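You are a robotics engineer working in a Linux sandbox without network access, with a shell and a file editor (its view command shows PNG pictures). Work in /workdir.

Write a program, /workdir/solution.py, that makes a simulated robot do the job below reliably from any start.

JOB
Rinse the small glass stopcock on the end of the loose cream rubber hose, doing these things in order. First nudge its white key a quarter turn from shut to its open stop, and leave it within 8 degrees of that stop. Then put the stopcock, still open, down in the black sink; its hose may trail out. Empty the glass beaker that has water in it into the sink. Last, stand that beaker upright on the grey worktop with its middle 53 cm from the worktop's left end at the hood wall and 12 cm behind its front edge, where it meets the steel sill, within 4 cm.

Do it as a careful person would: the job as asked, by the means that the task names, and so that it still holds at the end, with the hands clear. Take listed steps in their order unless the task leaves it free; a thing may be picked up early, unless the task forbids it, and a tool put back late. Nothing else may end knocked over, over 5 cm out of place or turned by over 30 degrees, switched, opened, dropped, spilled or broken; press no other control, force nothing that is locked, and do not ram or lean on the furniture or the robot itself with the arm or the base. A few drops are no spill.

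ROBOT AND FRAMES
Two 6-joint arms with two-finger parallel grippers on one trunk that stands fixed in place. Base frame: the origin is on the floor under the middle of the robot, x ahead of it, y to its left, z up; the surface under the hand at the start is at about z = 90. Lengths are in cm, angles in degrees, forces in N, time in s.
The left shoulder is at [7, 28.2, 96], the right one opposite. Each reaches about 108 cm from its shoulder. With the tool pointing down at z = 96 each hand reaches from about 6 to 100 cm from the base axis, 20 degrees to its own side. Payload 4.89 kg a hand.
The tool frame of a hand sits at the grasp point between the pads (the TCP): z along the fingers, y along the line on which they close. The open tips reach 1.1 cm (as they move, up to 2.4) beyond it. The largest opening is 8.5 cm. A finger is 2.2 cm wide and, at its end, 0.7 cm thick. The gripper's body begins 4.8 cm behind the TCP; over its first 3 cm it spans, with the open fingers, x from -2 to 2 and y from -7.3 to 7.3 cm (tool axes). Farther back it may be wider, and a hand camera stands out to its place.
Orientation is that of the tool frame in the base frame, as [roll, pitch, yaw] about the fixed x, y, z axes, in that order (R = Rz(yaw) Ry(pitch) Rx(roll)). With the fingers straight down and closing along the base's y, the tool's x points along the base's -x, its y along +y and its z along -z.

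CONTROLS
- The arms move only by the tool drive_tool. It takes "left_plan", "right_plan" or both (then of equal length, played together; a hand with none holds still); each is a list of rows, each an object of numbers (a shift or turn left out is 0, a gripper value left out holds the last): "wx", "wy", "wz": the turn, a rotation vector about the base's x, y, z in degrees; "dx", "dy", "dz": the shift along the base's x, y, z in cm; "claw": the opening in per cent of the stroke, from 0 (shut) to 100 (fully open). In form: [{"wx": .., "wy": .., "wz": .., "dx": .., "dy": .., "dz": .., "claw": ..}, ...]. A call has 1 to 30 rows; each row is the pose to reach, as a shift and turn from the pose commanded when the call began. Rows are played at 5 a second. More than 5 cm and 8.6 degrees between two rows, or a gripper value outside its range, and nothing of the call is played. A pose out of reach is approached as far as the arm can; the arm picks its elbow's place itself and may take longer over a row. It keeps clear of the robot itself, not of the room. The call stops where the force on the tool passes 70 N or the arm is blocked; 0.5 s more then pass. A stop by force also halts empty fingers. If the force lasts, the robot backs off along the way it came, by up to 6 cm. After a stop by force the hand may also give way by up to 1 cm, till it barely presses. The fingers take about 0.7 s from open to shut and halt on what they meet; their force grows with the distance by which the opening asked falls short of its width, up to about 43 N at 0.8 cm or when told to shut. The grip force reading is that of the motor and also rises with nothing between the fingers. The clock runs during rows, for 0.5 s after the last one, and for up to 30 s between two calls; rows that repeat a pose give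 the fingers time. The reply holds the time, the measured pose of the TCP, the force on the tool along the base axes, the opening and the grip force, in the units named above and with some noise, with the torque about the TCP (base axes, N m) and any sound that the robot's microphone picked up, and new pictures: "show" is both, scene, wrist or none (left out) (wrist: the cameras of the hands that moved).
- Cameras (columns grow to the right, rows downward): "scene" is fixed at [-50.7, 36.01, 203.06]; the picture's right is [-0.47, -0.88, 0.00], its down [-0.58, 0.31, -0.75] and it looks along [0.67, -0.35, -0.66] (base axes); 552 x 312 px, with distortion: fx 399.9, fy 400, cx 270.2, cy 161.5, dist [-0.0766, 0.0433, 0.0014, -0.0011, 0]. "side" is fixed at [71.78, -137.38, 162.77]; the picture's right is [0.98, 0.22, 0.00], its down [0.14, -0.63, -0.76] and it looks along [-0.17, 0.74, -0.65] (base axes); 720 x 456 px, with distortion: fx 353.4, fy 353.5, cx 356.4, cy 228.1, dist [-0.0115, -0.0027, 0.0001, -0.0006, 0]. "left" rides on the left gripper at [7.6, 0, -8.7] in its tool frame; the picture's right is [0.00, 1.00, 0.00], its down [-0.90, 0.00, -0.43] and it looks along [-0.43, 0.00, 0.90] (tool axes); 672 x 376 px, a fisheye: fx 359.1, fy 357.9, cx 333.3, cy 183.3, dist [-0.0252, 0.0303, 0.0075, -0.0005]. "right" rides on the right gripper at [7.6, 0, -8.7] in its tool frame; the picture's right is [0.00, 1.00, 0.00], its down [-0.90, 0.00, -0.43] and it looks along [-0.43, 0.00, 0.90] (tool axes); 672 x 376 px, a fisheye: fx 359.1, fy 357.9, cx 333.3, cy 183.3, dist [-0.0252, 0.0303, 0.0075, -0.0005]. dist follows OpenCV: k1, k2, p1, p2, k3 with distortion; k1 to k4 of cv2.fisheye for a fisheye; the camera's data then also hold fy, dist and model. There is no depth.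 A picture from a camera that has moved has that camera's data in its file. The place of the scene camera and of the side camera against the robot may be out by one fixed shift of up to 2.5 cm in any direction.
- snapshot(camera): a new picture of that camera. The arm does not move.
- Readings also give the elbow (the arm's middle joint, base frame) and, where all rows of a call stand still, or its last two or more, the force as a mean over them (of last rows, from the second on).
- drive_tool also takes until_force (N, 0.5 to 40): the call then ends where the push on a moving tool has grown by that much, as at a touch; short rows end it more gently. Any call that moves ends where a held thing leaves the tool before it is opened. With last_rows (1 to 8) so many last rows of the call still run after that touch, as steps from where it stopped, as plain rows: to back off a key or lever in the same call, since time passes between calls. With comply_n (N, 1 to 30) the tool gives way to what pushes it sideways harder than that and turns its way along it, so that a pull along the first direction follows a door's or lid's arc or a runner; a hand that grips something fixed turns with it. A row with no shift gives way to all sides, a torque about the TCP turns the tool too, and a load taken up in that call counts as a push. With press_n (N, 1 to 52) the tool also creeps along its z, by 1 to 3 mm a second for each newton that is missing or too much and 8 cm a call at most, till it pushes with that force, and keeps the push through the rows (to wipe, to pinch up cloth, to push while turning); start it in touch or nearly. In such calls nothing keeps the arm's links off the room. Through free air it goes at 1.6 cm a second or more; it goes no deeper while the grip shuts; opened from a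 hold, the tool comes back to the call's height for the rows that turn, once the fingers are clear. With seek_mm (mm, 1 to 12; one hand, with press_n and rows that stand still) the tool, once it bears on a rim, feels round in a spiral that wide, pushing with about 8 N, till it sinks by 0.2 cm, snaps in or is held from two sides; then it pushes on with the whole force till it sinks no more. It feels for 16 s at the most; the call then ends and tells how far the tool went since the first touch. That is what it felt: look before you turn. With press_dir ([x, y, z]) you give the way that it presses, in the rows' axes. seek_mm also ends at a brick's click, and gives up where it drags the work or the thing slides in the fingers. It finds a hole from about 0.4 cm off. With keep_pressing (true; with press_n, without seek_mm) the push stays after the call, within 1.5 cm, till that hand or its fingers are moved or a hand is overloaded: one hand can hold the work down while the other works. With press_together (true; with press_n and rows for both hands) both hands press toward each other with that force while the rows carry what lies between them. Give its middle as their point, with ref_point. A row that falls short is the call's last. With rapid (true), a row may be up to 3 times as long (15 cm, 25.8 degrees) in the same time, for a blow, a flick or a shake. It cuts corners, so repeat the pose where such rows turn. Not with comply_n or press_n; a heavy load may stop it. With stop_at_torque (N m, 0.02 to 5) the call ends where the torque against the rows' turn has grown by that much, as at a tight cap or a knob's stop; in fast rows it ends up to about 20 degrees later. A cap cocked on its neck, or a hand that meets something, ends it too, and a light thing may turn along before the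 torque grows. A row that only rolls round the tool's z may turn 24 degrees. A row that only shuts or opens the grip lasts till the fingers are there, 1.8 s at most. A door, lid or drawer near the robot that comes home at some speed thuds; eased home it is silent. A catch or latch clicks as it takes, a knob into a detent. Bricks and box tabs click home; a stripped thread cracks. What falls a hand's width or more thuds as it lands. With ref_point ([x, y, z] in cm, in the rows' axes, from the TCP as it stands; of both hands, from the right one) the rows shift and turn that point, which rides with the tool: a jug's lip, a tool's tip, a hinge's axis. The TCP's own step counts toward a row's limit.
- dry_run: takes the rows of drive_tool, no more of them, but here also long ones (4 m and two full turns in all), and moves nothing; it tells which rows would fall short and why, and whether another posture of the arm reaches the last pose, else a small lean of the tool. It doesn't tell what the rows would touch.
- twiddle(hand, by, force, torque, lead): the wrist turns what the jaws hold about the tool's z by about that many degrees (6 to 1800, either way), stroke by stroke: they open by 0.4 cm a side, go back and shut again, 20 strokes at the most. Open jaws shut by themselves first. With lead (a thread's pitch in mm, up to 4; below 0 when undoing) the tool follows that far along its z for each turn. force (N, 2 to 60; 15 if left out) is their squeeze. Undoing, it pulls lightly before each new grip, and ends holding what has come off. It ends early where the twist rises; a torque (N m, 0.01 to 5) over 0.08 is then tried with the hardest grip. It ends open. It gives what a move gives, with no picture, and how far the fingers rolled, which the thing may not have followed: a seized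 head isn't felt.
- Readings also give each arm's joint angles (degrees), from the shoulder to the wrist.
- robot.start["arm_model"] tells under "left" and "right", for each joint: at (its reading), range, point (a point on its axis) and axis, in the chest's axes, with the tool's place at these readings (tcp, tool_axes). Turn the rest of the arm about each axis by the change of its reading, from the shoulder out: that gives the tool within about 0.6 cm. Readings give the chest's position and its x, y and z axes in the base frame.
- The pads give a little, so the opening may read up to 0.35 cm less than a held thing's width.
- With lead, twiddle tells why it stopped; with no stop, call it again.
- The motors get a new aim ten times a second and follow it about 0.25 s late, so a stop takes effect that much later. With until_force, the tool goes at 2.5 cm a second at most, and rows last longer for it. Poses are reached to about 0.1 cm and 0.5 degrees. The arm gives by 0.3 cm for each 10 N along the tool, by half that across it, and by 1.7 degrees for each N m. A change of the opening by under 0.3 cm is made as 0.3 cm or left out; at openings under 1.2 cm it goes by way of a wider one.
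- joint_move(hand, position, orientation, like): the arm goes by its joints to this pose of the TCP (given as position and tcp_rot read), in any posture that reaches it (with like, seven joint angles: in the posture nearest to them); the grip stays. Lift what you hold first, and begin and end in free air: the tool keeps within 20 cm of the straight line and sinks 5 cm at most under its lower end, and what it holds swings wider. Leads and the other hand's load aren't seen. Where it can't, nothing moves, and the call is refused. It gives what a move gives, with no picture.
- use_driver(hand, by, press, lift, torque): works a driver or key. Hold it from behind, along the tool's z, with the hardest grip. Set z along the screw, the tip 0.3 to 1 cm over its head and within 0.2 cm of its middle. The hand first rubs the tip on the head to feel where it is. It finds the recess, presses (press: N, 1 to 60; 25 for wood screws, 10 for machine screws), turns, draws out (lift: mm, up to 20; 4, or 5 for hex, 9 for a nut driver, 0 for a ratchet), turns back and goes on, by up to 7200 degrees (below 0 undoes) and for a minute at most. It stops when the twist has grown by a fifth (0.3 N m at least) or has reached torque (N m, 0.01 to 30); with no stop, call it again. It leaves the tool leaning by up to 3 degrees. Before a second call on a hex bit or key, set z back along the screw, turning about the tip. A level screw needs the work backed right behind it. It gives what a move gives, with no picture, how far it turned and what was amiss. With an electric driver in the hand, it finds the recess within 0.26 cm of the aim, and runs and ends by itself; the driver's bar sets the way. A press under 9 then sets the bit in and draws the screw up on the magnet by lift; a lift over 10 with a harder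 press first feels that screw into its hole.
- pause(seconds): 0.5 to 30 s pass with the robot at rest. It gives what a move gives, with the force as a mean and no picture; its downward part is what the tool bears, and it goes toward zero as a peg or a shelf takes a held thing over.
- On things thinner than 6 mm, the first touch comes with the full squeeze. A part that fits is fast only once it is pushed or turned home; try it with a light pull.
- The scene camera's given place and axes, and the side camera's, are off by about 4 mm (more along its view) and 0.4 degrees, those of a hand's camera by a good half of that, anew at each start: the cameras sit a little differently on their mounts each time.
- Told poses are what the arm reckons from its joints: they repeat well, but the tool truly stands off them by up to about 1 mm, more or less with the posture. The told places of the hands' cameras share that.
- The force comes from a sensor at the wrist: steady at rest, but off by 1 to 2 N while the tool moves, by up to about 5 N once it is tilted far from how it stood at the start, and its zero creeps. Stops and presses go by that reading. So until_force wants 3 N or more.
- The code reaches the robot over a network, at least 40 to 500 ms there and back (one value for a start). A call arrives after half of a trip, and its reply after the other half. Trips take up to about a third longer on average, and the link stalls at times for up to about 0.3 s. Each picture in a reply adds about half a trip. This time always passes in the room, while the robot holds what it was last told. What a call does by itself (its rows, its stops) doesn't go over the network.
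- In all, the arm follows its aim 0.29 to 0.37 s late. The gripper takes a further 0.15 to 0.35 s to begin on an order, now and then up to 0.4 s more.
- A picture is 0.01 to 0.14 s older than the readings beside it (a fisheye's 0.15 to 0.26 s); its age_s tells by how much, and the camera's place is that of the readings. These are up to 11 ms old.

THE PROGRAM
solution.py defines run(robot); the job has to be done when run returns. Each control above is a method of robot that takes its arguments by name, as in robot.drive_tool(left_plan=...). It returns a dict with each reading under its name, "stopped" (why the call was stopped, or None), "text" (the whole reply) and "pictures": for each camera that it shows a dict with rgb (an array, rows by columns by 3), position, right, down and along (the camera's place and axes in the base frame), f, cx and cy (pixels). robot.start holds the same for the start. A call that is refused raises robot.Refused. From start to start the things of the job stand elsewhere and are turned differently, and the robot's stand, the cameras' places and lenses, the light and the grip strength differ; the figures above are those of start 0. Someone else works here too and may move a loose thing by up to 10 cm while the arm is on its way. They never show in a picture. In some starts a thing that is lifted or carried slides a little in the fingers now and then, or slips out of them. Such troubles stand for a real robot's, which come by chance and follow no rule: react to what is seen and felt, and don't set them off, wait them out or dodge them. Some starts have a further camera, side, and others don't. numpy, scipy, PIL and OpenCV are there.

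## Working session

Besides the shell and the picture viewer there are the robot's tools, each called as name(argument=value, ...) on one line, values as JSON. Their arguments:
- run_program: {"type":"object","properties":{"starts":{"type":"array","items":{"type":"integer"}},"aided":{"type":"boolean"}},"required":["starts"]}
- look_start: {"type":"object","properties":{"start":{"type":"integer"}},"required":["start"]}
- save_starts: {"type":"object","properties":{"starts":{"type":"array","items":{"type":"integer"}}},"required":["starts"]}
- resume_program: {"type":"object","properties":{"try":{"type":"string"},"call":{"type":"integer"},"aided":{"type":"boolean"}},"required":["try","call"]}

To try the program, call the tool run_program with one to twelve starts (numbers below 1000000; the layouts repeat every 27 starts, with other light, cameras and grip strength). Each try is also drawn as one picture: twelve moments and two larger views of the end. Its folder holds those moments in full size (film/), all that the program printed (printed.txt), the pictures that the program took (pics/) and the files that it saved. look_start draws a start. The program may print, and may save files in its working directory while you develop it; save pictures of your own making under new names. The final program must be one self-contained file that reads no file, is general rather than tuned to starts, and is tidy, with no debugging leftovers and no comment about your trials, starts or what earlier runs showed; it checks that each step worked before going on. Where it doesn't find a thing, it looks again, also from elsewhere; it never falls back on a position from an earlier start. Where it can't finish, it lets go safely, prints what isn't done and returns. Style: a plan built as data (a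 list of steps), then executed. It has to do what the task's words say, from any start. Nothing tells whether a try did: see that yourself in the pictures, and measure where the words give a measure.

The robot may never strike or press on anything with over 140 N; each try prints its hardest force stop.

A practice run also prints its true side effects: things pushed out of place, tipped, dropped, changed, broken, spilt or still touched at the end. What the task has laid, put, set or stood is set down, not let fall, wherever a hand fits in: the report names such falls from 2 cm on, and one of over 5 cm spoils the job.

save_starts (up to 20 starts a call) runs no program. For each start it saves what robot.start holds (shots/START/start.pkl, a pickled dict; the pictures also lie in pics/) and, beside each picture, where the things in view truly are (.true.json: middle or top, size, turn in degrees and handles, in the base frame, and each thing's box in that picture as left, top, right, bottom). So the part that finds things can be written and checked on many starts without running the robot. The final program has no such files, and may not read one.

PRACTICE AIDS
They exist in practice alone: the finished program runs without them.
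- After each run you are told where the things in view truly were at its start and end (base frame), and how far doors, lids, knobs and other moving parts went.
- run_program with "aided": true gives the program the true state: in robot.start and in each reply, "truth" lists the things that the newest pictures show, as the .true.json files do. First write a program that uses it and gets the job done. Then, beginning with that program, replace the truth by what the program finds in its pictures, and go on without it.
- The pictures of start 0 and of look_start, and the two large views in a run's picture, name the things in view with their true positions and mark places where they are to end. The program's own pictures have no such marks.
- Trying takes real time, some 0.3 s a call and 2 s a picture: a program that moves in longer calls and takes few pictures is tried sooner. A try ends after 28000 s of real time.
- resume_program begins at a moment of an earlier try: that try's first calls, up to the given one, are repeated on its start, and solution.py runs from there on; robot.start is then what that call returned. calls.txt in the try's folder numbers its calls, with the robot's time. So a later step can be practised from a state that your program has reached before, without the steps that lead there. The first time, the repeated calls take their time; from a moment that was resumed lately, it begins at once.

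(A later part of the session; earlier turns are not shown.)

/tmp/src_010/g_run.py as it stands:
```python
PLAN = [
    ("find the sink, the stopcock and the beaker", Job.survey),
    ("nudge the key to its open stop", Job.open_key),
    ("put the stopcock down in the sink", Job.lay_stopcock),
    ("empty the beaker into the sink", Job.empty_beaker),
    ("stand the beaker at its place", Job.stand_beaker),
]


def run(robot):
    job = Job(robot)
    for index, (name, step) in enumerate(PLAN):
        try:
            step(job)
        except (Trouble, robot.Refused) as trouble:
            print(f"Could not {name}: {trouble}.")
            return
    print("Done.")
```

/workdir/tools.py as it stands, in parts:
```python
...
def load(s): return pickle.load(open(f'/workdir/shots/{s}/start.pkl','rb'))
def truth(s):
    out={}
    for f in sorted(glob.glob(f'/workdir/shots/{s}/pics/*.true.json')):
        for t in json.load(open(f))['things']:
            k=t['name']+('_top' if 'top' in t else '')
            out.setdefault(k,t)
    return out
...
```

```bash
cd /workdir && cat src/f_job.py src/g_run.py src/x_dev.py
```

```text
# ---------------------------------------------------------------- the job

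class Job:
    """What is known of the things, and the steps of the work."""

    def __init__(self, robot):
        self.left, self.right = self.arms = Arm(robot, "left"), Arm(robot, "right")
        self.hood = self.stopcock = self.hose = self.beaker = self.places = None
        self.key_open = self.in_sink = self.beaker_in_hand = self.emptied = self.standing = False
        self.trail = []

    def other(self, arm):
        return self.right if arm is self.left else self.left

    def look(self, arm):
        return arm.look(self.other(arm))

    def travel(self, arm, position, rot, opening=None):
        """Go to a pose by the first way that keeps clear of the hood, the beaker and the other arm."""
        other = self.other(arm).spheres()
        hand = hand_shape(arm.opening() if opening is None else opening)

        def room(pose):
            spheres = arm.shape(*pose, hand, arm.flipped)
            return -9 if spheres is None else min(self.hood.clearance(spheres, self.beaker), gap_between(spheres, other) - 1)

        start, end = (arm.position, arm.rot), (position, rot)
        home, high = unit(level(arm.base - position)), max(arm.position[2], position[2], TOP + 22)
        detours = [[]] + [[(level(position, high + up) + back * home + out * arm.side * Y, rot)]
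                          for up, back, out in itertools.product((0, 10, 22), (0, 12), (0, 14))]
        detours = [first + detour for first in ([], [(level(arm.position, high), rot)], [(level(arm.position, high), arm.rot)])
                   for detour in detours]
        enough, best, way = min(1.5, room(end) - 0.1), -np.inf, None
        for detour in detours:
            stops = [start, *detour, end]
            poses = [pose for a, b in zip(stops, stops[1:]) for pose in arm.line(a, b)]
            least = min(map(room, poses[::-2]))
            if least > best:
                best, way = least, poses
            if best >= enough:
                break
        if best < min(0, room(start)) - 0.5:
            raise Trouble(f"there is no free way for the {arm.name} hand")
        arm.play(way, opening)

    def park(self, arm):
        """Take a hand out of the other's way, to where it sees the beaker."""
        hood = self.hood
        if arm is self.left:
            position, rot = hood.at(-24, -14, TOP + 34), tool(hood.yaw)
        elif arm.flipped:
            position, rot = turned_over_pose(hood)
        else:
            position, rot = hood.at(-28, -88, TOP + 30), tool(hood.yaw, 0, 25)
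        if norm(arm.position - position) > 1:
            self.travel(arm, position, rot, 0.0)

    def let_go(self):
        """Set down what a hand holds, where it was taken up, and draw both hands clear."""
        for arm in sorted(self.arms, key=Arm.holds):
            try:
                if arm.flipped:
                    self.let_go_of_beaker()
                else:
                    self.let_go_of_stopcock(arm)
            except Trouble as trouble:
                print(f"The {arm.name} hand could not draw clear: {trouble}.")

    # ------------------------------------------------------------ looking

    def seek_hood(self):
        for position in ((38, 25, 128), (32, 18, 130), (46, 16, 126), (40, 28, 120)):
            self.left.move(position, tool(0), opening=STROKE)
            self.hood = find_hood(self.look(self.left))
            if self.hood:
                return
        raise Trouble("it is not in sight")

    def seek_stopcock(self):
        """Look over the front of the worktop for the stopcock."""
        viewpoints = [(self.right, -28, -52), (self.right, -20, -64), (self.right, -34, -42),
                      (self.left, -26, -24), (self.left, -18, -34), (self.left, -36, -14), (self.right, -12, -48)]
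        self.hose = [-X]
        for arm, back, left in viewpoints:
            if arm is self.left:
                self.park(self.right)
            elif self.hood.local(self.left.position)[1] < left + 25:
                self.park(self.left)
            position = self.hood.at(back, left, TOP + 33)
            self.travel(arm, position, tool(self.hood.yaw), STROKE)
            if self.spot_stopcock(self.look(arm), position, 40):
                return
        if not (self.key_open and self.check_sink()):
            raise Trouble("it is not in sight")

    def spot_stopcock(self, view, guess, reach):
        self.stopcock = find_stopcock(view, self.hood, guess, reach, rolled=self.key_open)
        if self.stopcock:
            self.hose = max(self.hose, trace_hose(view, self.stopcock), key=len)
        return self.stopcock

    def seek_beaker(self):
        """Look for the beaker between the stopcock's place and the sink."""
        for back, left in ((-22, -16), (-26, -28), (-16, -32), (-20, -44), (-34, -20)):
            if self.hood.local(self.right.position)[1] > left - 30:
                self.park(self.right)
            position = self.hood.at(back, left, TOP + 36)
            self.travel(self.left, position, tool(self.hood.yaw), STROKE)
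            if self.spot_beaker(self.look(self.left), position, 24):
                return
        raise Trouble("it is not in sight")

    def spot_beaker(self, view, guess, reach):
        beaker, certainty = find_beaker(view, self.hood, guess, reach)
        found = certainty > (0.42 if self.emptied else 0.56)
        if found:
            self.beaker = beaker
        return found

    def beaker_stays(self, *views):
        """Whether the beaker stands where it was, as far as the views tell; its place is brought up to date."""
        before = self.beaker
        for view in views:
            if self.spot_beaker(view, before, 12):
                return norm(self.beaker - before) < 2
        if any(view.share_seen(np.vstack([points for points, _ in beaker_outline(view, before)])) > 0.8 for view in views):
            self.beaker = None
        return self.beaker is not None

    def close_look(self, arm, rot):
        """Look straight down at the stopcock, and see that it and the beaker are still where they were."""
        before = self.stopcock
        middle = (before.collar + before.key) / 2
        position = level(middle, TOP + 17) - 2 * level(rot[:, 0])
        self.travel(arm, position, arm.oriented(position, -Z, arm.roll(position, rot)), STROKE)
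        view = self.look(arm)
        stopcock = self.spot_stopcock(view, middle, 14)
        if not self.beaker_stays(self.look(self.other(arm)), view):
            raise Trouble("the beaker has moved")
        if not stopcock or norm(stopcock.key - before.key) > 1.5:
            raise Trouble("the stopcock has moved")

    def check_sink(self):
        """See that the hose runs down into the sink and that the stopcock does not lie beside it."""
        for back, left, up in ((-14, -7, 22), (-8, -8, 18)):
            self.travel(self.left, self.hood.at(back, left, TOP + up), tool(self.hood.yaw), STROKE)
            view = self.look(self.left)
            self.stopcock = find_stopcock(view, self.hood, self.hood.at(-10, -5, TOP), 24, rolled=False)
            self.in_sink = hose_is_in_sink(view, self.hood) and not self.stopcock
            if self.in_sink or self.stopcock:
                break
        return self.in_sink

    # ------------------------------------------------------------ the stopcock

    def grasp_collar(self, arm, grasp):
        position, rot = collar_grasp(self.stopcock, *grasp)
        self.travel(arm, position + 5 * Z, rot, COLLAR_OPENING)
        if not collar_is_at(self.look(arm), self.stopcock):
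            raise Trouble("the stopcock has moved")
        if arm.move(position, step=1.0, touch=7) and arm.position[2] > position[2] + 0.3:
            raise Trouble("the hand met something on its way to the collar")
        arm.grip(0.0)
        if not 2 * COLLAR_RADIUS - 0.35 < arm.opening() < 2 * COLLAR_RADIUS + 0.3:
            raise Trouble("the fingers do not hold the collar")

    def carry(self, position, rot, step, touch=None):
        """Move the stopcock in the left hand, and note the way back."""
        self.trail.append((self.left.position, self.left.rot))
        touched = self.left.move(position, rot, step, swing=6, touch=touch)
        if not self.left.holds():
            raise Trouble("the stopcock slipped out")
        return touched

    def let_go_of_stopcock(self, arm):
        if arm is self.left and self.trail:
            while self.trail and (arm.holds() or self.hood.is_at_sink(arm.position)):
                position, rot = self.trail.pop()
                arm.move(position, rot, 2.5 if self.trail else 0.5, swing=6, touch=None if self.trail else 5)
            self.trail = []
            if not arm.holds():
                self.stopcock = None
        if arm.holds():
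            arm.grip(COLLAR_OPENING)
        if arm.position[2] < TOP + 15:
            arm.move(level(arm.position, TOP + 16), step=2.0)

    def make_room(self):
        """Shift the stopcock a little, to where both hands can get at it."""
        arm = self.left
        grasp, shift = plan_shift(self.arms, self.hood, self.stopcock, self.beaker)
        self.park(self.right)
        self.close_look(arm, collar_grasp(self.stopcock, *grasp)[1])
        self.grasp_collar(arm, grasp)
        self.carry(arm.position + shift + 0.4 * Z, arm.rot, 1.0)
        self.carry(arm.position - 0.4 * Z, arm.rot, 0.2, touch=5)
        self.stopcock, self.trail = self.stopcock.shifted(shift), []
        self.let_go_of_stopcock(arm)

    def open_key(self):
        """One hand holds the collar down while the other nudges the key round to its stop."""
        room, holder, grasp, nudger, stance = plan_key_turn(self.arms, self.hood, self.stopcock, self.beaker)
        if room < 0.8:
            return self.make_room()
        self.park(nudger)
        self.close_look(holder, collar_grasp(self.stopcock, *grasp)[1])
        self.grasp_collar(holder, grasp)
        rot = nudging_rot(self.stopcock, *stance)
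        self.view_key(nudger, rot)
        for radius, beyond in ((1.0, 0.45), (0.9, 0.6), (0.8, 0.7)):
            if self.stopcock.turned < 86:
                self.nudge(nudger, rot, radius, beyond)
                self.view_key(nudger, rot)
        self.key_open = self.stopcock.turned > 84
        self.park(nudger)
        self.let_go_of_stopcock(holder)

    def view_key(self, arm, rot):
        stopcock = self.stopcock
        self.travel(arm, nudging_position(stopcock.key, stopcock.yaw, rot, 0, 0.7) + 5 * Z - 1.5 * level(rot[:, 0]), rot, 0.0)
        key, key_heading, contrast = fit_key(self.look(arm), stopcock.key, 1.0)
        if contrast < 0.08:
            raise Trouble("the key is not in sight")
        self.stopcock = Stopcock(stopcock.collar, key, key_heading)

    def nudge(self, arm, rot, radius, beyond):
        """Come down behind the key's wing, sweep it round and ease it against its stop."""
        stopcock = self.stopcock

        def behind(angle):
            return nudging_position(stopcock.key, stopcock.yaw, rot, angle, 0.7 + (radius - 0.7) * (max(angle, 0) / 90) ** 2)

        first = min(max(stopcock.turned, 0), 70)
        entry = behind(first) + 0.6 * heading(stopcock.yaw + first)
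        arm.move(entry + 2 * Z, step=2.0)
        if arm.move(entry, step=0.5, touch=5):
            raise Trouble("the finger came down on something")
        if not arm.play([(behind(angle), rot) for angle in np.linspace(first - 6, 90, 13)], touch=6):
            arm.move(arm.position + beyond * heading(stopcock.yaw - 90), step=0.06, touch=4.5)
        arm.move(arm.position + (beyond + 0.2) * heading(stopcock.yaw + 90))
        arm.move(arm.position + 3 * Z)

    def lay_stopcock(self):
        """Lift the stopcock with its hose clear of the worktop, and put it down on the sink's floor."""
        arm, hood = self.left, self.hood
        self.places = self.places or laying_places(arm, hood)
        grasp, position, rot = plan_laying(arm, hood, self.stopcock, self.hose, self.beaker, self.places)
        self.park(self.right)
        self.close_look(arm, collar_grasp(self.stopcock, *grasp)[1])
        self.key_open = self.stopcock.turned > 82
        if not self.key_open:
            raise Trouble("its key is not at the stop")
        self.grasp_collar(arm, grasp)
        height = next((z for z in range(44, 16, -2) if arm.shape(level(arm.position, TOP + z + 2), arm.rot, hand_shape(0)) is not None), 16)
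        front, roll = hood.at(-31, -36, TOP + 43), arm.roll(position, rot)
        mouth = [level(position, TOP + 10) - 7 * hood.axes[:, 0], level(position, TOP + 2) - 2 * hood.axes[:, 0]]
        self.carry(arm.position + 4 * Z, arm.rot, 1.0)
        self.carry(level(arm.position, TOP + height), arm.rot, 2.5)
        self.carry(front, arm.oriented(front, arm.rot[:, 2], arm.roll(arm.position, arm.rot)), 3.0)
        for place in (front, hood.at(-30, -5, TOP + 43), hood.at(-22, -2, TOP + 28), *mouth):
            self.carry(place, arm.oriented(place, rot[:, 2], roll), 3.0)
        touched = self.carry(position + 3 * Z, rot, 2.0, touch=8) or self.carry(position - 1.5 * Z, rot, 0.3, touch=4)
        if not touched or arm.position[2] > position[2] + 4:
            self.places = [place for place in self.places if place[2] is not rot]
            raise Trouble("it did not come to rest on the sink's floor")
        arm.grip(COLLAR_OPENING)
        arm.move(arm.position + 2 * Z, step=1.0)
        for place in mouth[::-1]:
            arm.move(place, arm.oriented(place, rot[:, 2], roll), step=2.5)
        self.trail = []
        if not self.check_sink():
            raise Trouble("it did not stay there")

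    # ------------------------------------------------------------ the beaker

    def take_beaker(self):
        """Come at the beaker with a level hand, looking again on the way, and lift it."""
        arm = self.right
        self.park(self.left)
        if not arm.flipped:
            self.park(arm)
            arm.flip(*turned_over_pose(self.hood))
        if not self.beaker_stays(self.look(self.left)):
            raise Trouble("the beaker has moved")
        yaw = plan_beaker_grasp(arm, self.hood, self.beaker)
        for back, up in ((15, 9), (10, 1), (6.5, 0)):
            self.travel(arm, level(self.beaker, GRIP_Z + up) - back * heading(yaw), level_hand(yaw), STROKE)
            if not self.beaker_stays(self.look(arm)):
                raise Trouble("the beaker has moved")
        position = level(self.beaker, GRIP_Z)
        arm.move(position - 6 * heading(yaw))
        if arm.move(position, step=0.5, touch=5) and norm(arm.position - position) > 0.6:
            raise Trouble("the fingers met the beaker")
        arm.grip(0.0)
        self.check_beaker()
        arm.move(arm.position + 1.5 * Z, step=0.5)
        self.check_beaker()
        arm.move(level(arm.position, CARRYING_Z), step=1.5)
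        self.check_beaker()

    def check_beaker(self):
        self.beaker_in_hand = abs(self.right.opening() - 2 * BEAKER_RADIUS - 0.15) < 0.55
        if not self.beaker_in_hand:
            raise Trouble("the fingers do not hold the beaker")

    def empty_beaker(self):
        """Tip the beaker over the sink, well past level, and feel that it has become lighter."""
        arm = self.right
        spot = plan_pouring(arm, self.hood)
        self.take_beaker()
        arm.move(*pouring_pose(self.hood, spot, 0), step=2.0, swing=4)
        self.check_beaker()
        full = arm.load(1.0)
        arm.play([pouring_pose(self.hood, spot, tilt) for tilt in (*range(4, 40, 4), *range(40, 100, 2), *range(100, 128, 3))])
        arm.load(3.0)
        arm.play([pouring_pose(self.hood, spot, tilt) for tilt in range(125, -1, -5)])
        self.check_beaker()
        self.emptied = full - arm.load(1.0) > 0.3
        if not self.emptied:
            raise Trouble("no water came out")

    def put_beaker_down(self, place):
        arm = self.right
        arm.move(level(place, CARRYING_Z), level_hand(plan_beaker_grasp(arm, self.hood, place)), step=2.0, swing=4)
        self.check_beaker()
        if not arm.move(level(place, GRIP_Z - 1.5), step=0.3, touch=4):
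            raise Trouble("the beaker did not meet the worktop")
        self.beaker = level(place, TOP)
        self.leave_beaker()

    def leave_beaker(self):
        arm, ahead = self.right, unit(level(self.right.rot[:, 2]))
        arm.grip(STROKE)
        self.beaker_in_hand = False
        arm.move(arm.position - 9 * ahead, step=1.0)
        arm.move(level(arm.position - 4 * ahead, GRIP_Z + 9))

    def let_go_of_beaker(self):
        arm = self.right
        if self.beaker_in_hand and arm.holds():
            arm.move(level(arm.position, CARRYING_Z), level_hand(bearing(arm.rot[:, 2])), step=1.5, swing=4)
            self.put_beaker_down(self.beaker)
        elif self.beaker_in_hand or arm.position[2] < GRIP_Z + 8.5:
            self.leave_beaker()

    def stand_beaker(self):
        """Stand the beaker at its place and see that it is there."""
        goal = self.hood.goal
        if not self.beaker_in_hand:
            self.take_beaker()
        self.put_beaker_down(goal)
        self.beaker_stays(self.look(self.right), self.look(self.left))
        self.standing = self.beaker is not None and norm(self.beaker - goal) < 2
        self.right.move(self.right.position + 12 * Z)


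Step = collections.namedtuple("Step", "name action is_done")

PLAN = [
    Step("find the sink", Job.seek_hood, lambda job: job.hood),
    Step("find the stopcock", Job.seek_stopcock, lambda job: job.stopcock or job.in_sink),
    Step("find the beaker", Job.seek_beaker, lambda job: job.beaker is not None),
    Step("nudge the key to its open stop", Job.open_key, lambda job: job.key_open),
    Step("put the stopcock down in the sink", Job.lay_stopcock, lambda job: job.in_sink),
    Step("empty the beaker into the sink", Job.empty_beaker, lambda job: job.emptied),
    Step("stand the beaker at its place", Job.stand_beaker, lambda job: job.standing),
]
ATTEMPTS = 7


def run(robot):
    """Work on the first step that is not done, until all are done or one has used up its attempts."""
    job, attempts = Job(robot), collections.Counter()
    while True:
        steps = [step for step in PLAN if not step.is_done(job)]
        if not steps or attempts[steps[0].name] == ATTEMPTS:
            break
        attempts[steps[0].name] += 1
        try:
            steps[0].action(job)
        except Trouble as trouble:
            print(f"Could not yet {steps[0].name}: {trouble}.")
            job.let_go()
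    job.let_go()
    print("Not done: " + "; ".join(step.name for step in steps) + "." if steps else "Done.")


import pickle, os
def log(*a):
    with open('log.txt','a') as f: print(*a,file=f)
def R1(v,n=2): return np.round(v,n).tolist() if v is not None else None
class Spy:
    def __init__(s,robot):
        s.robot=robot; s.start=robot.start; s.Refused=robot.Refused; s.known={}; s.n=0; s.calls=0; s.last=robot.start; s.note(robot.start); s.job=None
    def note(s,rep):
        s.last=rep
        for t in rep.get('truth') or []: s.known[t['name']+('_top' if 'top' in t else '')]=t
    def __getattr__(s,name):
        def call(**kw):
            import sys
            rep=getattr(s.robot,name)(**kw); s.note(rep); s.calls+=1
            f=sys._getframe(1); who=[]
            while f:
                if f.f_locals.get('self').__class__.__name__=='Job' and f.f_code.co_name not in('look','carry'): who.append(f.f_code.co_name)
                f=f.f_back
            tag='.'.join(who[:2][::-1])
            if name=='snapshot':
                s.n+=1; cam=kw['camera']; arm=[a for a in s.job.arms if a.name==cam][0]
                pickle.dump(dict(pic=rep['pictures'][cam],known=dict(s.known),name=cam,tag=tag,camera=arm.camera,hood=s.job.hood and (s.job.hood.sink,s.job.hood.yaw,s.job.hood.to_edge,s.job.hood.to_wall),
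                    spheres=np.vstack([a.spheres() for a in s.job.arms]),rot=arm.rot,position=arm.position,opening=arm.opening()),open(f'snap_{s.n:02d}_{who[0] if who else ""}.pkl','wb'))
                log(f'c{s.calls} snap {s.n} {cam} {tag}',s.facts())
            elif name!='pause' or kw['seconds']>.5:
                h='left' if 'left_plan' in kw else 'right'
                snd=[l for l in rep['text'].splitlines() if 'sound' in l or 'hear' in l or 'microph' in l]
                log(f'c{s.calls} t{rep["time_s"]} {tag} {h[0]}',rep[h+'_position'],'F',rep[h+'_wrist_force'],'o',rep[h+'_opening'],(rep['stopped'] or '')[:90],*snd)
            return rep
        return call
    def facts(s):
        k=s.known
        if 'stopcock key' not in k or 'tall beaker' not in k: return ''
        return 'TRUE key %s %s yaw %s tilt %s bk %s'%(k['stopcock key']['pivot'],k['stopcock key']['now'],wrap(k['glass stopcock']['yaw']+180),k['glass stopcock']['tilt'],k['tall beaker']['centre'])
def _spy(name,show):
    f=globals()[name]
    def g(*a,**k):
        r=f(*a,**k); log('   ',name,None if r is None else show(r)); return r
    globals()[name]=g
_spy('find_hood',lambda h:(R1(h.sink),R1([h.yaw,h.to_edge,h.to_wall])))
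_spy('find_stopcock',lambda c:('collar',R1(c.collar[:2]),'key',R1(c.key[:2]),'yaw',R1(c.yaw,1),'turned',R1(c.turned,1)))
_spy('find_beaker',lambda r:(R1(r[0][:2]),R1(r[1])))
_spy('trace_hose',lambda h:(len(h),round(wrap(bearing(h[-1])-180))))
_spy('camera_shift',lambda r:(R1(r[0]),R1(r[1])))
_spy('plan_key_turn',lambda r:(R1(r[0]),r[1] and r[1].name,r[2],r[4]))
_spy('plan_shift',lambda r:(r[0],R1(r[1])))
_spy('hose_is_in_sink',bool)
_spy('plan_laying',lambda r:(r[0],R1(r[1]),R1(Rotation.from_matrix(r[2]).as_euler('xyz',degrees=True),0)))
_init=Job.__init__
def _init2(self,robot):
    _init(self,robot)
    if isinstance(robot,Spy): robot.job=self
Job.__init__=_init2
if 'run' in globals():
    _run=run
    def run(robot): _run(Spy(robot))
```

```bash
cd /workdir && cat mock.py lib.py tools.py mk.sh && ls runs | tail -14
```

```text
"""kinematic stand-in: catches typos and unreachable/colliding paths. usage: mock.py [layouts]"""
import sys,os,copy
from lib import *
src=open('/workdir/solution.py').read()
def trial(s,verbose=False):
    G={'__name__':'m'}; exec(compile(src,'solution.py','exec'),G); st=load(s); t=truth(s); T=true_stopcock(t)
    hood=G['Hood'](vec(*t['cup sink_top']['top']),0,33,15); W=dict(key=T.key,collar=T.collar,turned=0,bk=level(t['tall beaker']['centre'],90),load=3.9,held=None); worst={}
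    class Rb:
        class Refused(Exception): pass
        start=st
        def __init__(r): r.s=dict(st); r.s.pop('pictures'); r.arms={h:Arm(r,h) for h in('left','right')}; r.t=0
        def rep(r,stopped=None):
            for h,a in r.arms.items(): r.s[h+'_position']=a.position.round(2).tolist(); r.s[h+'_tcp_rot']=Rotation.from_matrix(a.rot).as_euler('xyz',degrees=True).tolist(); a.reply=r.s
            r.s['right_wrist_force']=[0,0,-W['load']]
            return dict(r.s,stopped=stopped,text='',time_s=round(r.t,1))
        def pause(r,seconds): r.t+=seconds; return r.rep()
        def snapshot(r,camera): return dict(pictures=st['pictures'],text='')
        def joint_move(r,hand,position,orientation,like):
            a=r.arms[hand]; a.position=vec(*position); a.rot=Rotation.from_euler('xyz',orientation,degrees=True).as_matrix(); a.flipped=True; r.s[hand+'_joint angles']=like; return r.rep()
        def drive_tool(r,until_force=None,**kw):
            (k,rows),=kw.items(); h=k[:-5]; a=r.arms[h]; p0,R0=a.position,a.rot; assert 1<=len(rows)<=30; stop=None; r.t+=.7
            f=sys._getframe(1); who=[]
            while f:
                if f.f_locals.get('self').__class__.__name__=='Job': who.append(f.f_code.co_name)
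                f=f.f_back
            for w in rows:
                p=p0+vec(w['dx'],w['dy'],w['dz']); R=Rotation.from_rotvec([w['wx'],w['wy'],w['wz']],degrees=True).as_matrix()@R0
                assert norm(p-a.position)<5 and norm(turn_vector(R@a.rot.T))<8.6,(who,norm(p-a.position),norm(turn_vector(R@a.rot.T)))
                r.t+=max(.2,norm(p-a.position)/2.5 if until_force else 0)
                if W['held']=='sc' and h==W['by']: W['collar']=W['collar']+p-a.position; W['key']=W['key']+p-a.position
                if W['held']=='bk' and h=='right': W['bk']=level(p,90)
                a.position,a.rot=p,R
                if 'claw' in w:
                    o=w['claw']*.085
                    if o<1 and norm(p-W['collar'])<3: o=1.65; W['held']='sc'; W['by']=h
                    elif o<1 and norm(p-level(W['bk'],96.8))<2: o=7.97; W['held']='bk'
                    elif r.s[h+'_opening'] in(1.65,7.97): W['held']=None
                    r.s[h+'_opening']=o
                if W['held']=='bk' and R[2,0]<0: W['load']=1.8
                if who[:1]==['nudge']: W['turned']=90
                sp=a.shape(p,R,hand_shape(r.s[h+'_opening']),a.flipped); tag='.'.join(who[:2][::-1])
                c=-9 if sp is None else min(hood.clearance(sp,None if W['held']=='bk' or h=='right' and a.flipped else W['bk']),gap_between(sp,r.arms['left' if h=='right' else 'right'].spheres()))
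                if sp is None:
                    ce,ah,le,la=a.wrist(p,R[:,2],a.flipped); sp_=norm(ce-a.link*la-a.offset*le-a.base)
                    tag+=' span' if not 22<sp_<a.upper+a.fore-1.5 else ' sing' if abs(R[:,2]@le)>=.94 else ' roll'; W.setdefault('why',{})[tag]=(p.round().tolist(),round(sp_),round(float(R[:,2]@le),2),round(a.roll(p,R,a.flipped)))
                worst[tag]=min(worst.get(tag,9),round(c,1))
                if until_force==4 and(W['held']=='sc' and W['collar'][2]<76.8 or W['held']=='bk' and p[2]<96.8): stop='force'; break
            return r.rep(stop)
    G['find_hood']=lambda v:hood; G['camera_shift']=lambda *a:(np.zeros(3),1)
    G['find_stopcock']=lambda *a,**k:G['Stopcock'](W['collar'],W['key'],T.yaw+90+W['turned']) if W['collar'][2]>85 else None; G['hose_is_in_sink']=lambda *a:W['collar'][2]<85
    G['fit_key']=lambda *a:(W['key'],T.yaw+90+W['turned'],.3); G['collar_is_at']=lambda *a:True
    G['find_beaker']=lambda *a,**k:(W['bk'],.9); hose=trace_hose(start_views(s)[1][1],T); G['trace_hose']=lambda *a:hose
    if os.path.exists('/workdir/mock_more.py'): exec(open('/workdir/mock_more.py').read(),dict(globals(),**locals()))
    rb=Rb(); t0=time.time(); G['run'](rb); print(s,'t',round(rb.t),'cpu',round(time.time()-t0),{k:v for k,v in worst.items() if -9<v<1},W.get('why',''))
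os.makedirs('/tmp/mock',exist_ok=True); os.chdir('/tmp/mock')
for s in (map(int,sys.argv[1:]) if sys.argv[1:] else range(27)): trial(s)
import glob as _g
exec(compile(''.join(open(f).read() for f in sorted(_g.glob('/workdir/src/[a-f]_*.py'))),'all','exec'))
from tools import *
import time,types
def start_views(s):
    st=load(s); rb=types.SimpleNamespace(start=st); arms=[Arm(rb,h) for h in ('left','right')]
    sp=np.vstack([a.spheres() for a in arms]); vs=[]
    for a in arms:
        c,a.agree=camera_shift(st["pictures"][a.name],a.position,a.rot); a.shift=c
        v=View(st['pictures'][a.name],0 if c is None else a.rot@c,sp); v.rgb=st['pictures'][a.name]['rgb']; vs.append(v)
    return arms,vs
def true_stopcock(t):
    y=t['glass stopcock']['yaw']; k=level(t['stopcock key']['pivot'],COLLAR_Z)
    return Stopcock(k+KEY_TO_COLLAR*heading(y),k,y+90+t['stopcock key']['now'])
def view_of(q):
    c=q['camera']
    if q['opening']>8.45 and c[1]<.97: c=max(c,camera_shift(q['pic'],q['position'],q['rot']),key=lambda f:f[1])
    v=View(q['pic'],q['rot']@c[0],q['spheres']); v.rgb=q['pic']['rgb']; return v
def shown(v):
    im=np.array(v.rgb).copy(); im[np.isnan(v.hidden),0]=160; return im
def dots(im,v,pts,col=(255,0,0),r=1):
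    for p in v.pixel(np.reshape(pts,(-1,3))): cv2.circle(im,(int(round(p[0]*8)),int(round(p[1]*8))),r*8,col,-1,cv2.LINE_AA,3)
import pickle, json, glob, numpy as np, cv2
def load(s): return pickle.load(open(f'/workdir/shots/{s}/start.pkl','rb'))
def truth(s):
    out={}
    for f in sorted(glob.glob(f'/workdir/shots/{s}/pics/*.true.json')):
        for t in json.load(open(f))['things']:
            k=t['name']+('_top' if 'top' in t else '')
            out.setdefault(k,t)
    return out
def sheet(ims,cols,path,scale=1):
    h=max(i.shape[0] for i in ims); w=max(i.shape[1] for i in ims)
    rows=(len(ims)+cols-1)//cols
    S=np.zeros((rows*h,cols*w,3),np.uint8)
    for k,i in enumerate(ims):
        S[(k//cols)*h:(k//cols)*h+i.shape[0],(k%cols)*w:(k%cols)*w+i.shape[1]]=i
    if scale!=1: S=cv2.resize(S,None,fx=scale,fy=scale,interpolation=cv2.INTER_AREA if scale<1 else cv2.INTER_CUBIC)
    cv2.imwrite(path,S[:,:,::-1])
def snaps(run,pat='*'):
    return [pickle.load(open(f,'rb')) for f in sorted(glob.glob(f'/workdir/runs/{run}*/snap_{pat}.pkl'))]
def grid(im,res,step=1,col=(255,0,0)):
    im=im.copy(); h,w=im.shape[:2]; o=im.copy()
    for i in np.arange(-200,200,step):
        x=int(round(w/2+i/res-.5)); y=int(round(h/2+i/res-.5))
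        c=(0,200,0) if i==0 else col
        if 0<=x<w: cv2.line(o,(x,0),(x,h),c,1); cv2.putText(im,'%g'%i,(x+1,10),0,.35,(255,255,0),1);cv2.putText(o,'%g'%i,(x+1,10),0,.35,(255,255,0),1)
        if 0<=y<h: cv2.line(o,(0,y),(w,y),c,1); cv2.putText(im,'%g'%i,(0,y-1),0,.35,(255,255,0),1);cv2.putText(o,'%g'%i,(0,y-1),0,.35,(255,255,0),1)
    return cv2.addWeighted(im,.7,o,.3,0)
def tagged(run,tags):
    out=[]
    for t in tags:
        out+=snaps(run,'*_'+t)
    return out
#!/bin/bash
cat src/[a-g]_*.py src/x_dev.py "$@" > solution.py; python -m py_compile solution.py
010_start92
010_start96
010_start98
010_start99
011_start108
011_start110
011_start111
011_start112
011_start113
011_start115
011_start116
011_start118
011_start125
011_start127
```

```bash
cd /workdir && for s in 116; do echo == $s; cut -c1-200 runs/011_start$s/log.txt | head -70; done; ls runs/011_start116
```

```text
== 116
c1 t2.1 seek_hood l [37.92, 25.02, 128.0] F [0.2, -0.3, -0.7] o 8.53 
c3 snap 1 left seek_hood TRUE key [54.5, -12.5, 92.2] 0.0 yaw 157.0 tilt 0 bk [59.0, 8.7, 95.6]
    camera_shift ([0.13, 0.05, 0.07], 0.96)
    find_hood ([73.04, 32.78, 0.0], [-0.22, 32.9, 14.9])
c4 t4.8 seek_stopcock.travel r [44.83, -19.06, 123.02] F [-0.5, 0.2, 0.2] o 8.53 
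c6 snap 2 right seek_stopcock TRUE key [54.5, -12.5, 92.2] 0.0 yaw 157.0 tilt 0 bk [59.0, 8.7, 95.6]
    camera_shift ([-0.22, -0.13, -0.41], 1.0)
    find_stopcock ('collar', [60.24, -15.12], 'key', [54.34, -12.56], 'yaw', 156.5, 'turned', 1.5)
    trace_hose (23, -37)
c7 t8.3 seek_beaker.travel l [51.04, 16.82, 125.97] F [0.3, 0.0, -0.7] o 8.53 
c9 snap 3 left seek_beaker TRUE key [54.5, -12.5, 92.2] 0.0 yaw 157.0 tilt 0 bk [59.0, 8.7, 95.6]
    camera_shift ([0.11, 0.03, 0.03], 0.62)
    find_beaker ([58.98, 8.58], 0.75)
    plan_key_turn (1.92, 'left', (15, 20, True), (2, 20, 45))
c10 t14.0 park.travel r [44.68, -55.09, 120.03] F [-0.9, -0.2, 1.7] o 0.0 
c11 t17.2 close_look.travel l [58.97, -14.78, 107.03] F [-0.3, 0.1, -0.4] o 8.53 
c13 snap 4 left open_key.close_look TRUE key [54.5, -12.5, 92.2] 0.0 yaw 157.0 tilt 0 bk [59.0, 8.7, 95.6]
    camera_shift ([0.07, 0.03, 0.06], 0.96)
    find_stopcock ('collar', [60.49, -15.08], 'key', [54.5, -12.51], 'yaw', 156.7, 'turned', 0.3)
    trace_hose (31, -45)
c15 snap 5 right open_key.close_look TRUE key [54.5, -12.5, 92.2] 0.0 yaw 157.0 tilt 0 bk [59.0, 8.7, 95.6]
    find_beaker ([58.58, 8.98], 0.83)
c16 t22.3 grasp_collar.travel l [61.34, -14.57, 98.23] F [0.1, 0.9, -1.0] o 3.43 
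c18 snap 6 left open_key.grasp_collar TRUE key [54.5, -12.5, 92.2] 0.0 yaw 157.0 tilt 0 bk [59.0, 8.7, 95.6]
c19 t26.6 open_key.grasp_collar l [61.35, -14.64, 93.24] F [0.3, 1.1, -0.5] o 3.43 
c20 t28.1 open_key.grasp_collar l [61.35, -14.64, 93.24] F [0.6, 1.4, -0.6] o 1.69 
c21 t31.6 view_key.travel r [53.87, -13.9, 100.05] F [-0.3, -0.2, 0.6] o 0.0 
c23 snap 7 right open_key.view_key TRUE key [54.5, -12.5, 92.2] 0.0 yaw 157.0 tilt 0 bk [59.0, 8.7, 95.6]
c24 t34.4 open_key.nudge r [52.06, -13.97, 97.07] F [-0.3, 0.0, 0.3] o 0.0 
c25 t36.5 open_key.nudge r [52.1, -13.93, 95.49] F [-0.6, -0.6, 0.9] o 0.0 stopped in row 7 (right hand): the force on the tool changed by as much as was asked; the 
c26 t38.8 let_go.let_go_of_stopcock r [52.05, -13.94, 105.98] F [-0.5, -0.1, 0.4] o 0.0 
c27 t40.2 let_go.let_go_of_stopcock l [61.35, -14.64, 93.24] F [0.6, 1.3, -1.1] o 3.41 
c28 t42.7 let_go.let_go_of_stopcock l [61.37, -14.6, 105.98] F [1.3, 1.3, -2.3] o 3.41 
    plan_key_turn (1.91, 'left', (15, 20, True), (2, 20, 45))
c29 t46.9 park.travel r [44.64, -55.13, 119.98] F [-1.1, 0.2, 1.2] o 0.0 
c30 t48.8 close_look.travel l [59.27, -14.78, 107.0] F [-0.1, -0.5, -0.9] o 8.53 
c32 snap 8 left open_key.close_look TRUE key [54.5, -12.5, 92.2] 0.4 yaw 157.0 tilt 0 bk [59.0, 8.7, 95.6]
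    camera_shift ([0.1, 0.0, 0.03], 0.96)
    find_stopcock ('collar', [60.48, -15.06], 'key', [54.5, -12.52], 'yaw', 157.1, 'turned', -0.1)
    trace_hose (32, -46)
c34 snap 9 right open_key.close_look TRUE key [54.5, -12.5, 92.2] 0.4 yaw 157.0 tilt 0 bk [59.0, 8.7, 95.6]
    find_beaker ([58.58, 9.38], 0.85)
c35 t53.9 grasp_collar.travel l [61.29, -14.57, 98.29] F [0.2, 1.6, -1.3] o 3.41 
c37 snap 10 left open_key.grasp_collar TRUE key [54.5, -12.5, 92.2] 0.4 yaw 157.0 tilt 0 bk [59.0, 8.7, 95.6]
c38 t58.2 open_key.grasp_collar l [61.3, -14.6, 93.2] F [0.9, 0.8, -1.3] o 3.41 
c39 t59.8 open_key.grasp_collar l [61.3, -14.6, 93.21] F [0.6, 1.4, -1.1] o 1.69 
c40 t63.3 view_key.travel r [53.8, -13.93, 100.09] F [-1.0, -0.3, 0.8] o 0.0 
c42 snap 11 right open_key.view_key TRUE key [54.5, -12.5, 92.2] 0.4 yaw 157.0 tilt 0 bk [59.0, 8.7, 95.6]
c43 t66.1 open_key.nudge r [52.03, -13.97, 97.02] F [-0.2, 0.1, 0.7] o 0.0 
c44 t68.3 open_key.nudge r [52.05, -13.96, 95.45] F [-0.6, -0.1, 0.9] o 0.0 stopped in row 7 (right hand): the force on the tool changed by as much as was asked; the 
c45 t70.6 let_go.let_go_of_stopcock r [52.05, -13.96, 105.99] F [-0.7, -0.7, 0.3] o 0.0 
c46 t72.2 let_go.let_go_of_stopcock l [61.3, -14.6, 93.21] F [0.9, 1.0, -1.1] o 3.41 
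c47 t74.7 let_go.let_go_of_stopcock l [61.33, -14.59, 105.98] F [0.7, 1.4, -1.7] o 3.41 
    plan_key_turn (1.91, 'left', (15, 20, True), (2, 20, 45))
c48 t78.9 park.travel r [44.67, -55.1, 119.97] F [-0.9, -0.2, 1.4] o 0.0 
c49 t80.9 close_look.travel l [59.27, -14.76, 106.99] F [0.9, -0.1, -0.4] o 8.53 
c51 snap 12 left open_key.close_look TRUE key [54.5, -12.5, 92.2] 1.4 yaw 157.0 tilt 0 bk [59.0, 8.7, 95.6]
    camera_shift ([0.08, 0.02, 0.08], 0.98)
    find_stopcock ('collar', [60.52, -15.09], 'key', [54.53, -12.55], 'yaw', 157.1, 'turned', 1.9)
    trace_hose (31, -45)
c53 snap 13 right open_key.close_look TRUE key [54.5, -12.5, 92.2] 1.4 yaw 157.0 tilt 0 bk [59.0, 8.7, 95.6]
    find_beaker ([58.58, 9.18], 0.84)
c54 t86.0 grasp_collar.travel l [61.37, -14.63, 98.25] F [0.3, 0.8, -1.8] o 3.41 
c56 snap 14 left open_key.grasp_collar TRUE key [54.5, -12.5, 92.2] 1.4 yaw 157.0 tilt 0 bk [59.0, 8.7, 95.6]
c57 t90.3 open_key.grasp_collar l [61.36, -14.64, 93.17] F [0.2, 1.7, -0.8] o 3.41 
c58 t91.6 open_key.grasp_collar l [61.36, -14.64, 93.19] F [0.3, 1.5, -1.2] o 1.69 
c59 t95.2 view_key.travel r [53.83, -14.01, 100.07] F [-1.0, -0.3, 0.7] o 0.0 
c61 snap 15 right open_key.view_key TRUE key [54.5, -12.5, 92.2] 1.4 yaw 157.0 tilt 0 bk [59.0, 8.7, 95.6]
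c62 t97.9 open_key.nudge r [51.99, -14.04, 97.06] F [-0.4, 0.4, 0.8] o 0.0 
c63 t100.0 open_key.nudge r [52.02, -14.02, 95.04] F [-0.5, 0.8, 0.7] o 0.0 
calls.txt
film
film.png
log.txt
pics
printed.txt
snap_01_seek_hood.pkl
snap_02_seek_stopcock.pkl
snap_03_seek_beaker.pkl
snap_04_close_look.pkl
snap_05_close_look.pkl
snap_06_grasp_collar.pkl
snap_07_view_key.pkl
snap_08_close_look.pkl
snap_09_close_look.pkl
snap_10_grasp_collar.pkl
snap_11_view_key.pkl
snap_12_close_look.pkl
snap_13_close_look.pkl
snap_14_grasp_collar.pkl
snap_15_view_key.pkl
snap_16_view_key.pkl
snap_17_close_look.pkl
snap_18_close_look.pkl
snap_19_close_look.pkl
snap_20_close_look.pkl
snap_21_close_look.pkl
snap_22_close_look.pkl
snap_23_close_look.pkl
snap_24_close_look.pkl
snap_25_close_look.pkl
snap_26_close_look.pkl
snap_27_close_look.pkl
snap_28_close_look.pkl
snap_29_close_look.pkl
snap_30_close_look.pkl
solution.py
```

```bash
cd /workdir && cut -c1-200 runs/011_start125/log.txt | head -24; python - <<'E'
from tools import *
st=load(0)
for k,v in st['arm_model']['right'].items(): print(k,np.round(v,2).tolist() if not isinstance(v,str) else v)
import numpy as np
for s in range(27):
    t=truth(s); print(s,np.round(t['cup sink_top']['top'][:2],0).tolist(),'key',t['stopcock key']['pivot'][:2],'yaw',round((t['glass stopcock']['yaw']+360)%360-180),'bk',t['tall beaker']['centre'][:2])
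E
```

```text
c1 t1.7 seek_hood l [38.01, 25.02, 127.97] F [-0.5, 0.5, -0.3] o 8.53 
c3 snap 1 left seek_hood TRUE key [41.7, 2.4, 92.2] 0.0 yaw -5.0 tilt 0 bk [50.3, 16.6, 95.6]
    camera_shift ([-0.23, 0.05, -0.52], 0.48)
    find_hood ([62.53, 37.88, 0.0], [0.06, 32.7, 14.5])
c4 t5.1 seek_stopcock.travel r [34.57, -14.14, 123.01] F [-0.4, 1.1, 0.2] o 8.53 
c6 snap 2 right seek_stopcock TRUE key [41.7, 2.4, 92.2] 0.0 yaw -5.0 tilt 0 bk [50.3, 16.6, 95.6]
    camera_shift ([0.11, -0.19, 0.3], 0.98)
    find_stopcock ('collar', [35.09, 2.81], 'key', [41.46, 2.19], 'yaw', -5.5, 'turned', 1.5)
    trace_hose (14, -20)
c7 t7.6 seek_beaker.travel l [40.54, 21.9, 125.98] F [-0.7, 0.1, 0.3] o 8.53 
c9 snap 3 left seek_beaker TRUE key [41.7, 2.4, 92.2] 0.0 yaw -5.0 tilt 0 bk [50.3, 16.6, 95.6]
    camera_shift ([-0.25, 0.05, -0.46], 0.58)
    find_beaker ([49.78, 16.33], 0.69)
    plan_key_turn (2.0, 'left', (40, 0, False), (2, 0, 0))
c10 t12.7 park.travel r [34.63, -44.61, 120.44] F [0.0, 0.6, 0.1] o 0.0 stopped in row 12 (right hand): the arm was blocked; the commanded pose is now the measure
    plan_key_turn (2.0, 'left', (40, 0, False), (2, 0, 0))
c11 t15.4 park.travel r [34.57, -44.75, 120.55] F [-0.2, 0.9, 0.1] o 0.0 stopped in row 2 (right hand): the arm was blocked (upper arm on something outside); the c
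    plan_key_turn (2.0, 'left', (40, 0, False), (2, 0, 0))
c12 t18.6 park.travel r [34.49, -44.76, 120.65] F [0.6, 0.6, 0.5] o 0.0 stopped in row 2 (right hand): the arm was blocked (upper arm on something outside); the c
    plan_key_turn (2.0, 'left', (40, 0, False), (2, 0, 0))
c13 t23.4 park.travel r [34.42, -44.6, 120.88] F [0.7, 0.3, 0.6] o 0.0 stopped in row 2 (right hand): the arm was blocked (upper arm on something outside); the c
    plan_key_turn (2.0, 'left', (40, 0, False), (2, 0, 0))
c14 t24.8 park.travel r [34.45, -44.6, 120.86] F [0.8, 0.3, 0.8] o 0.0 stopped in row 2 (right hand): the arm was blocked (upper arm on something outside); the c
    plan_key_turn (2.0, 'left', (40, 0, False), (2, 0, 0))
at [30.44, 9.08, 0.0, 77.3, 86.42, 89.98, 30.45]
range [[-170.0, 170.0], [-95.0, 112.0], [0.0, 0.0], [2.0, 164.0], [-66.0, 273.0], [-170.0, 170.0], [-175.0, 175.0]]
point [[6.0, -42.0, 0.0], [-0.99, -30.1, 0.0], [-0.99, -30.1, 0.0], [11.43, -38.0, 41.97], [45.16, -18.18, 44.44], [38.73, -7.23, 44.44], [47.35, -2.16, 34.45]]
axis [[0.0, 0.0, 1.0], [-0.51, 0.86, 0.0], [0.0, 0.0, 0.0], [-0.51, 0.86, 0.0], [0.51, -0.86, 0.0], [-0.86, -0.51, -0.0], [0.0, 0.0, -1.0]]Traceback (most recent call last):
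  File "<stdin>", line 3, in <module>
    return _wrapfunc(a, 'round', decimals=decimals, out=out)
    return _wrapit(obj, method, *args, **kwds)
    result = getattr(arr, method)(*args, **kwds)
numpy._core._exceptions._UFuncOutputCastingError: Cannot cast ufunc 'multiply' output from dtype('float64') to dtype('bool') with casting rule 'same_kind'
```

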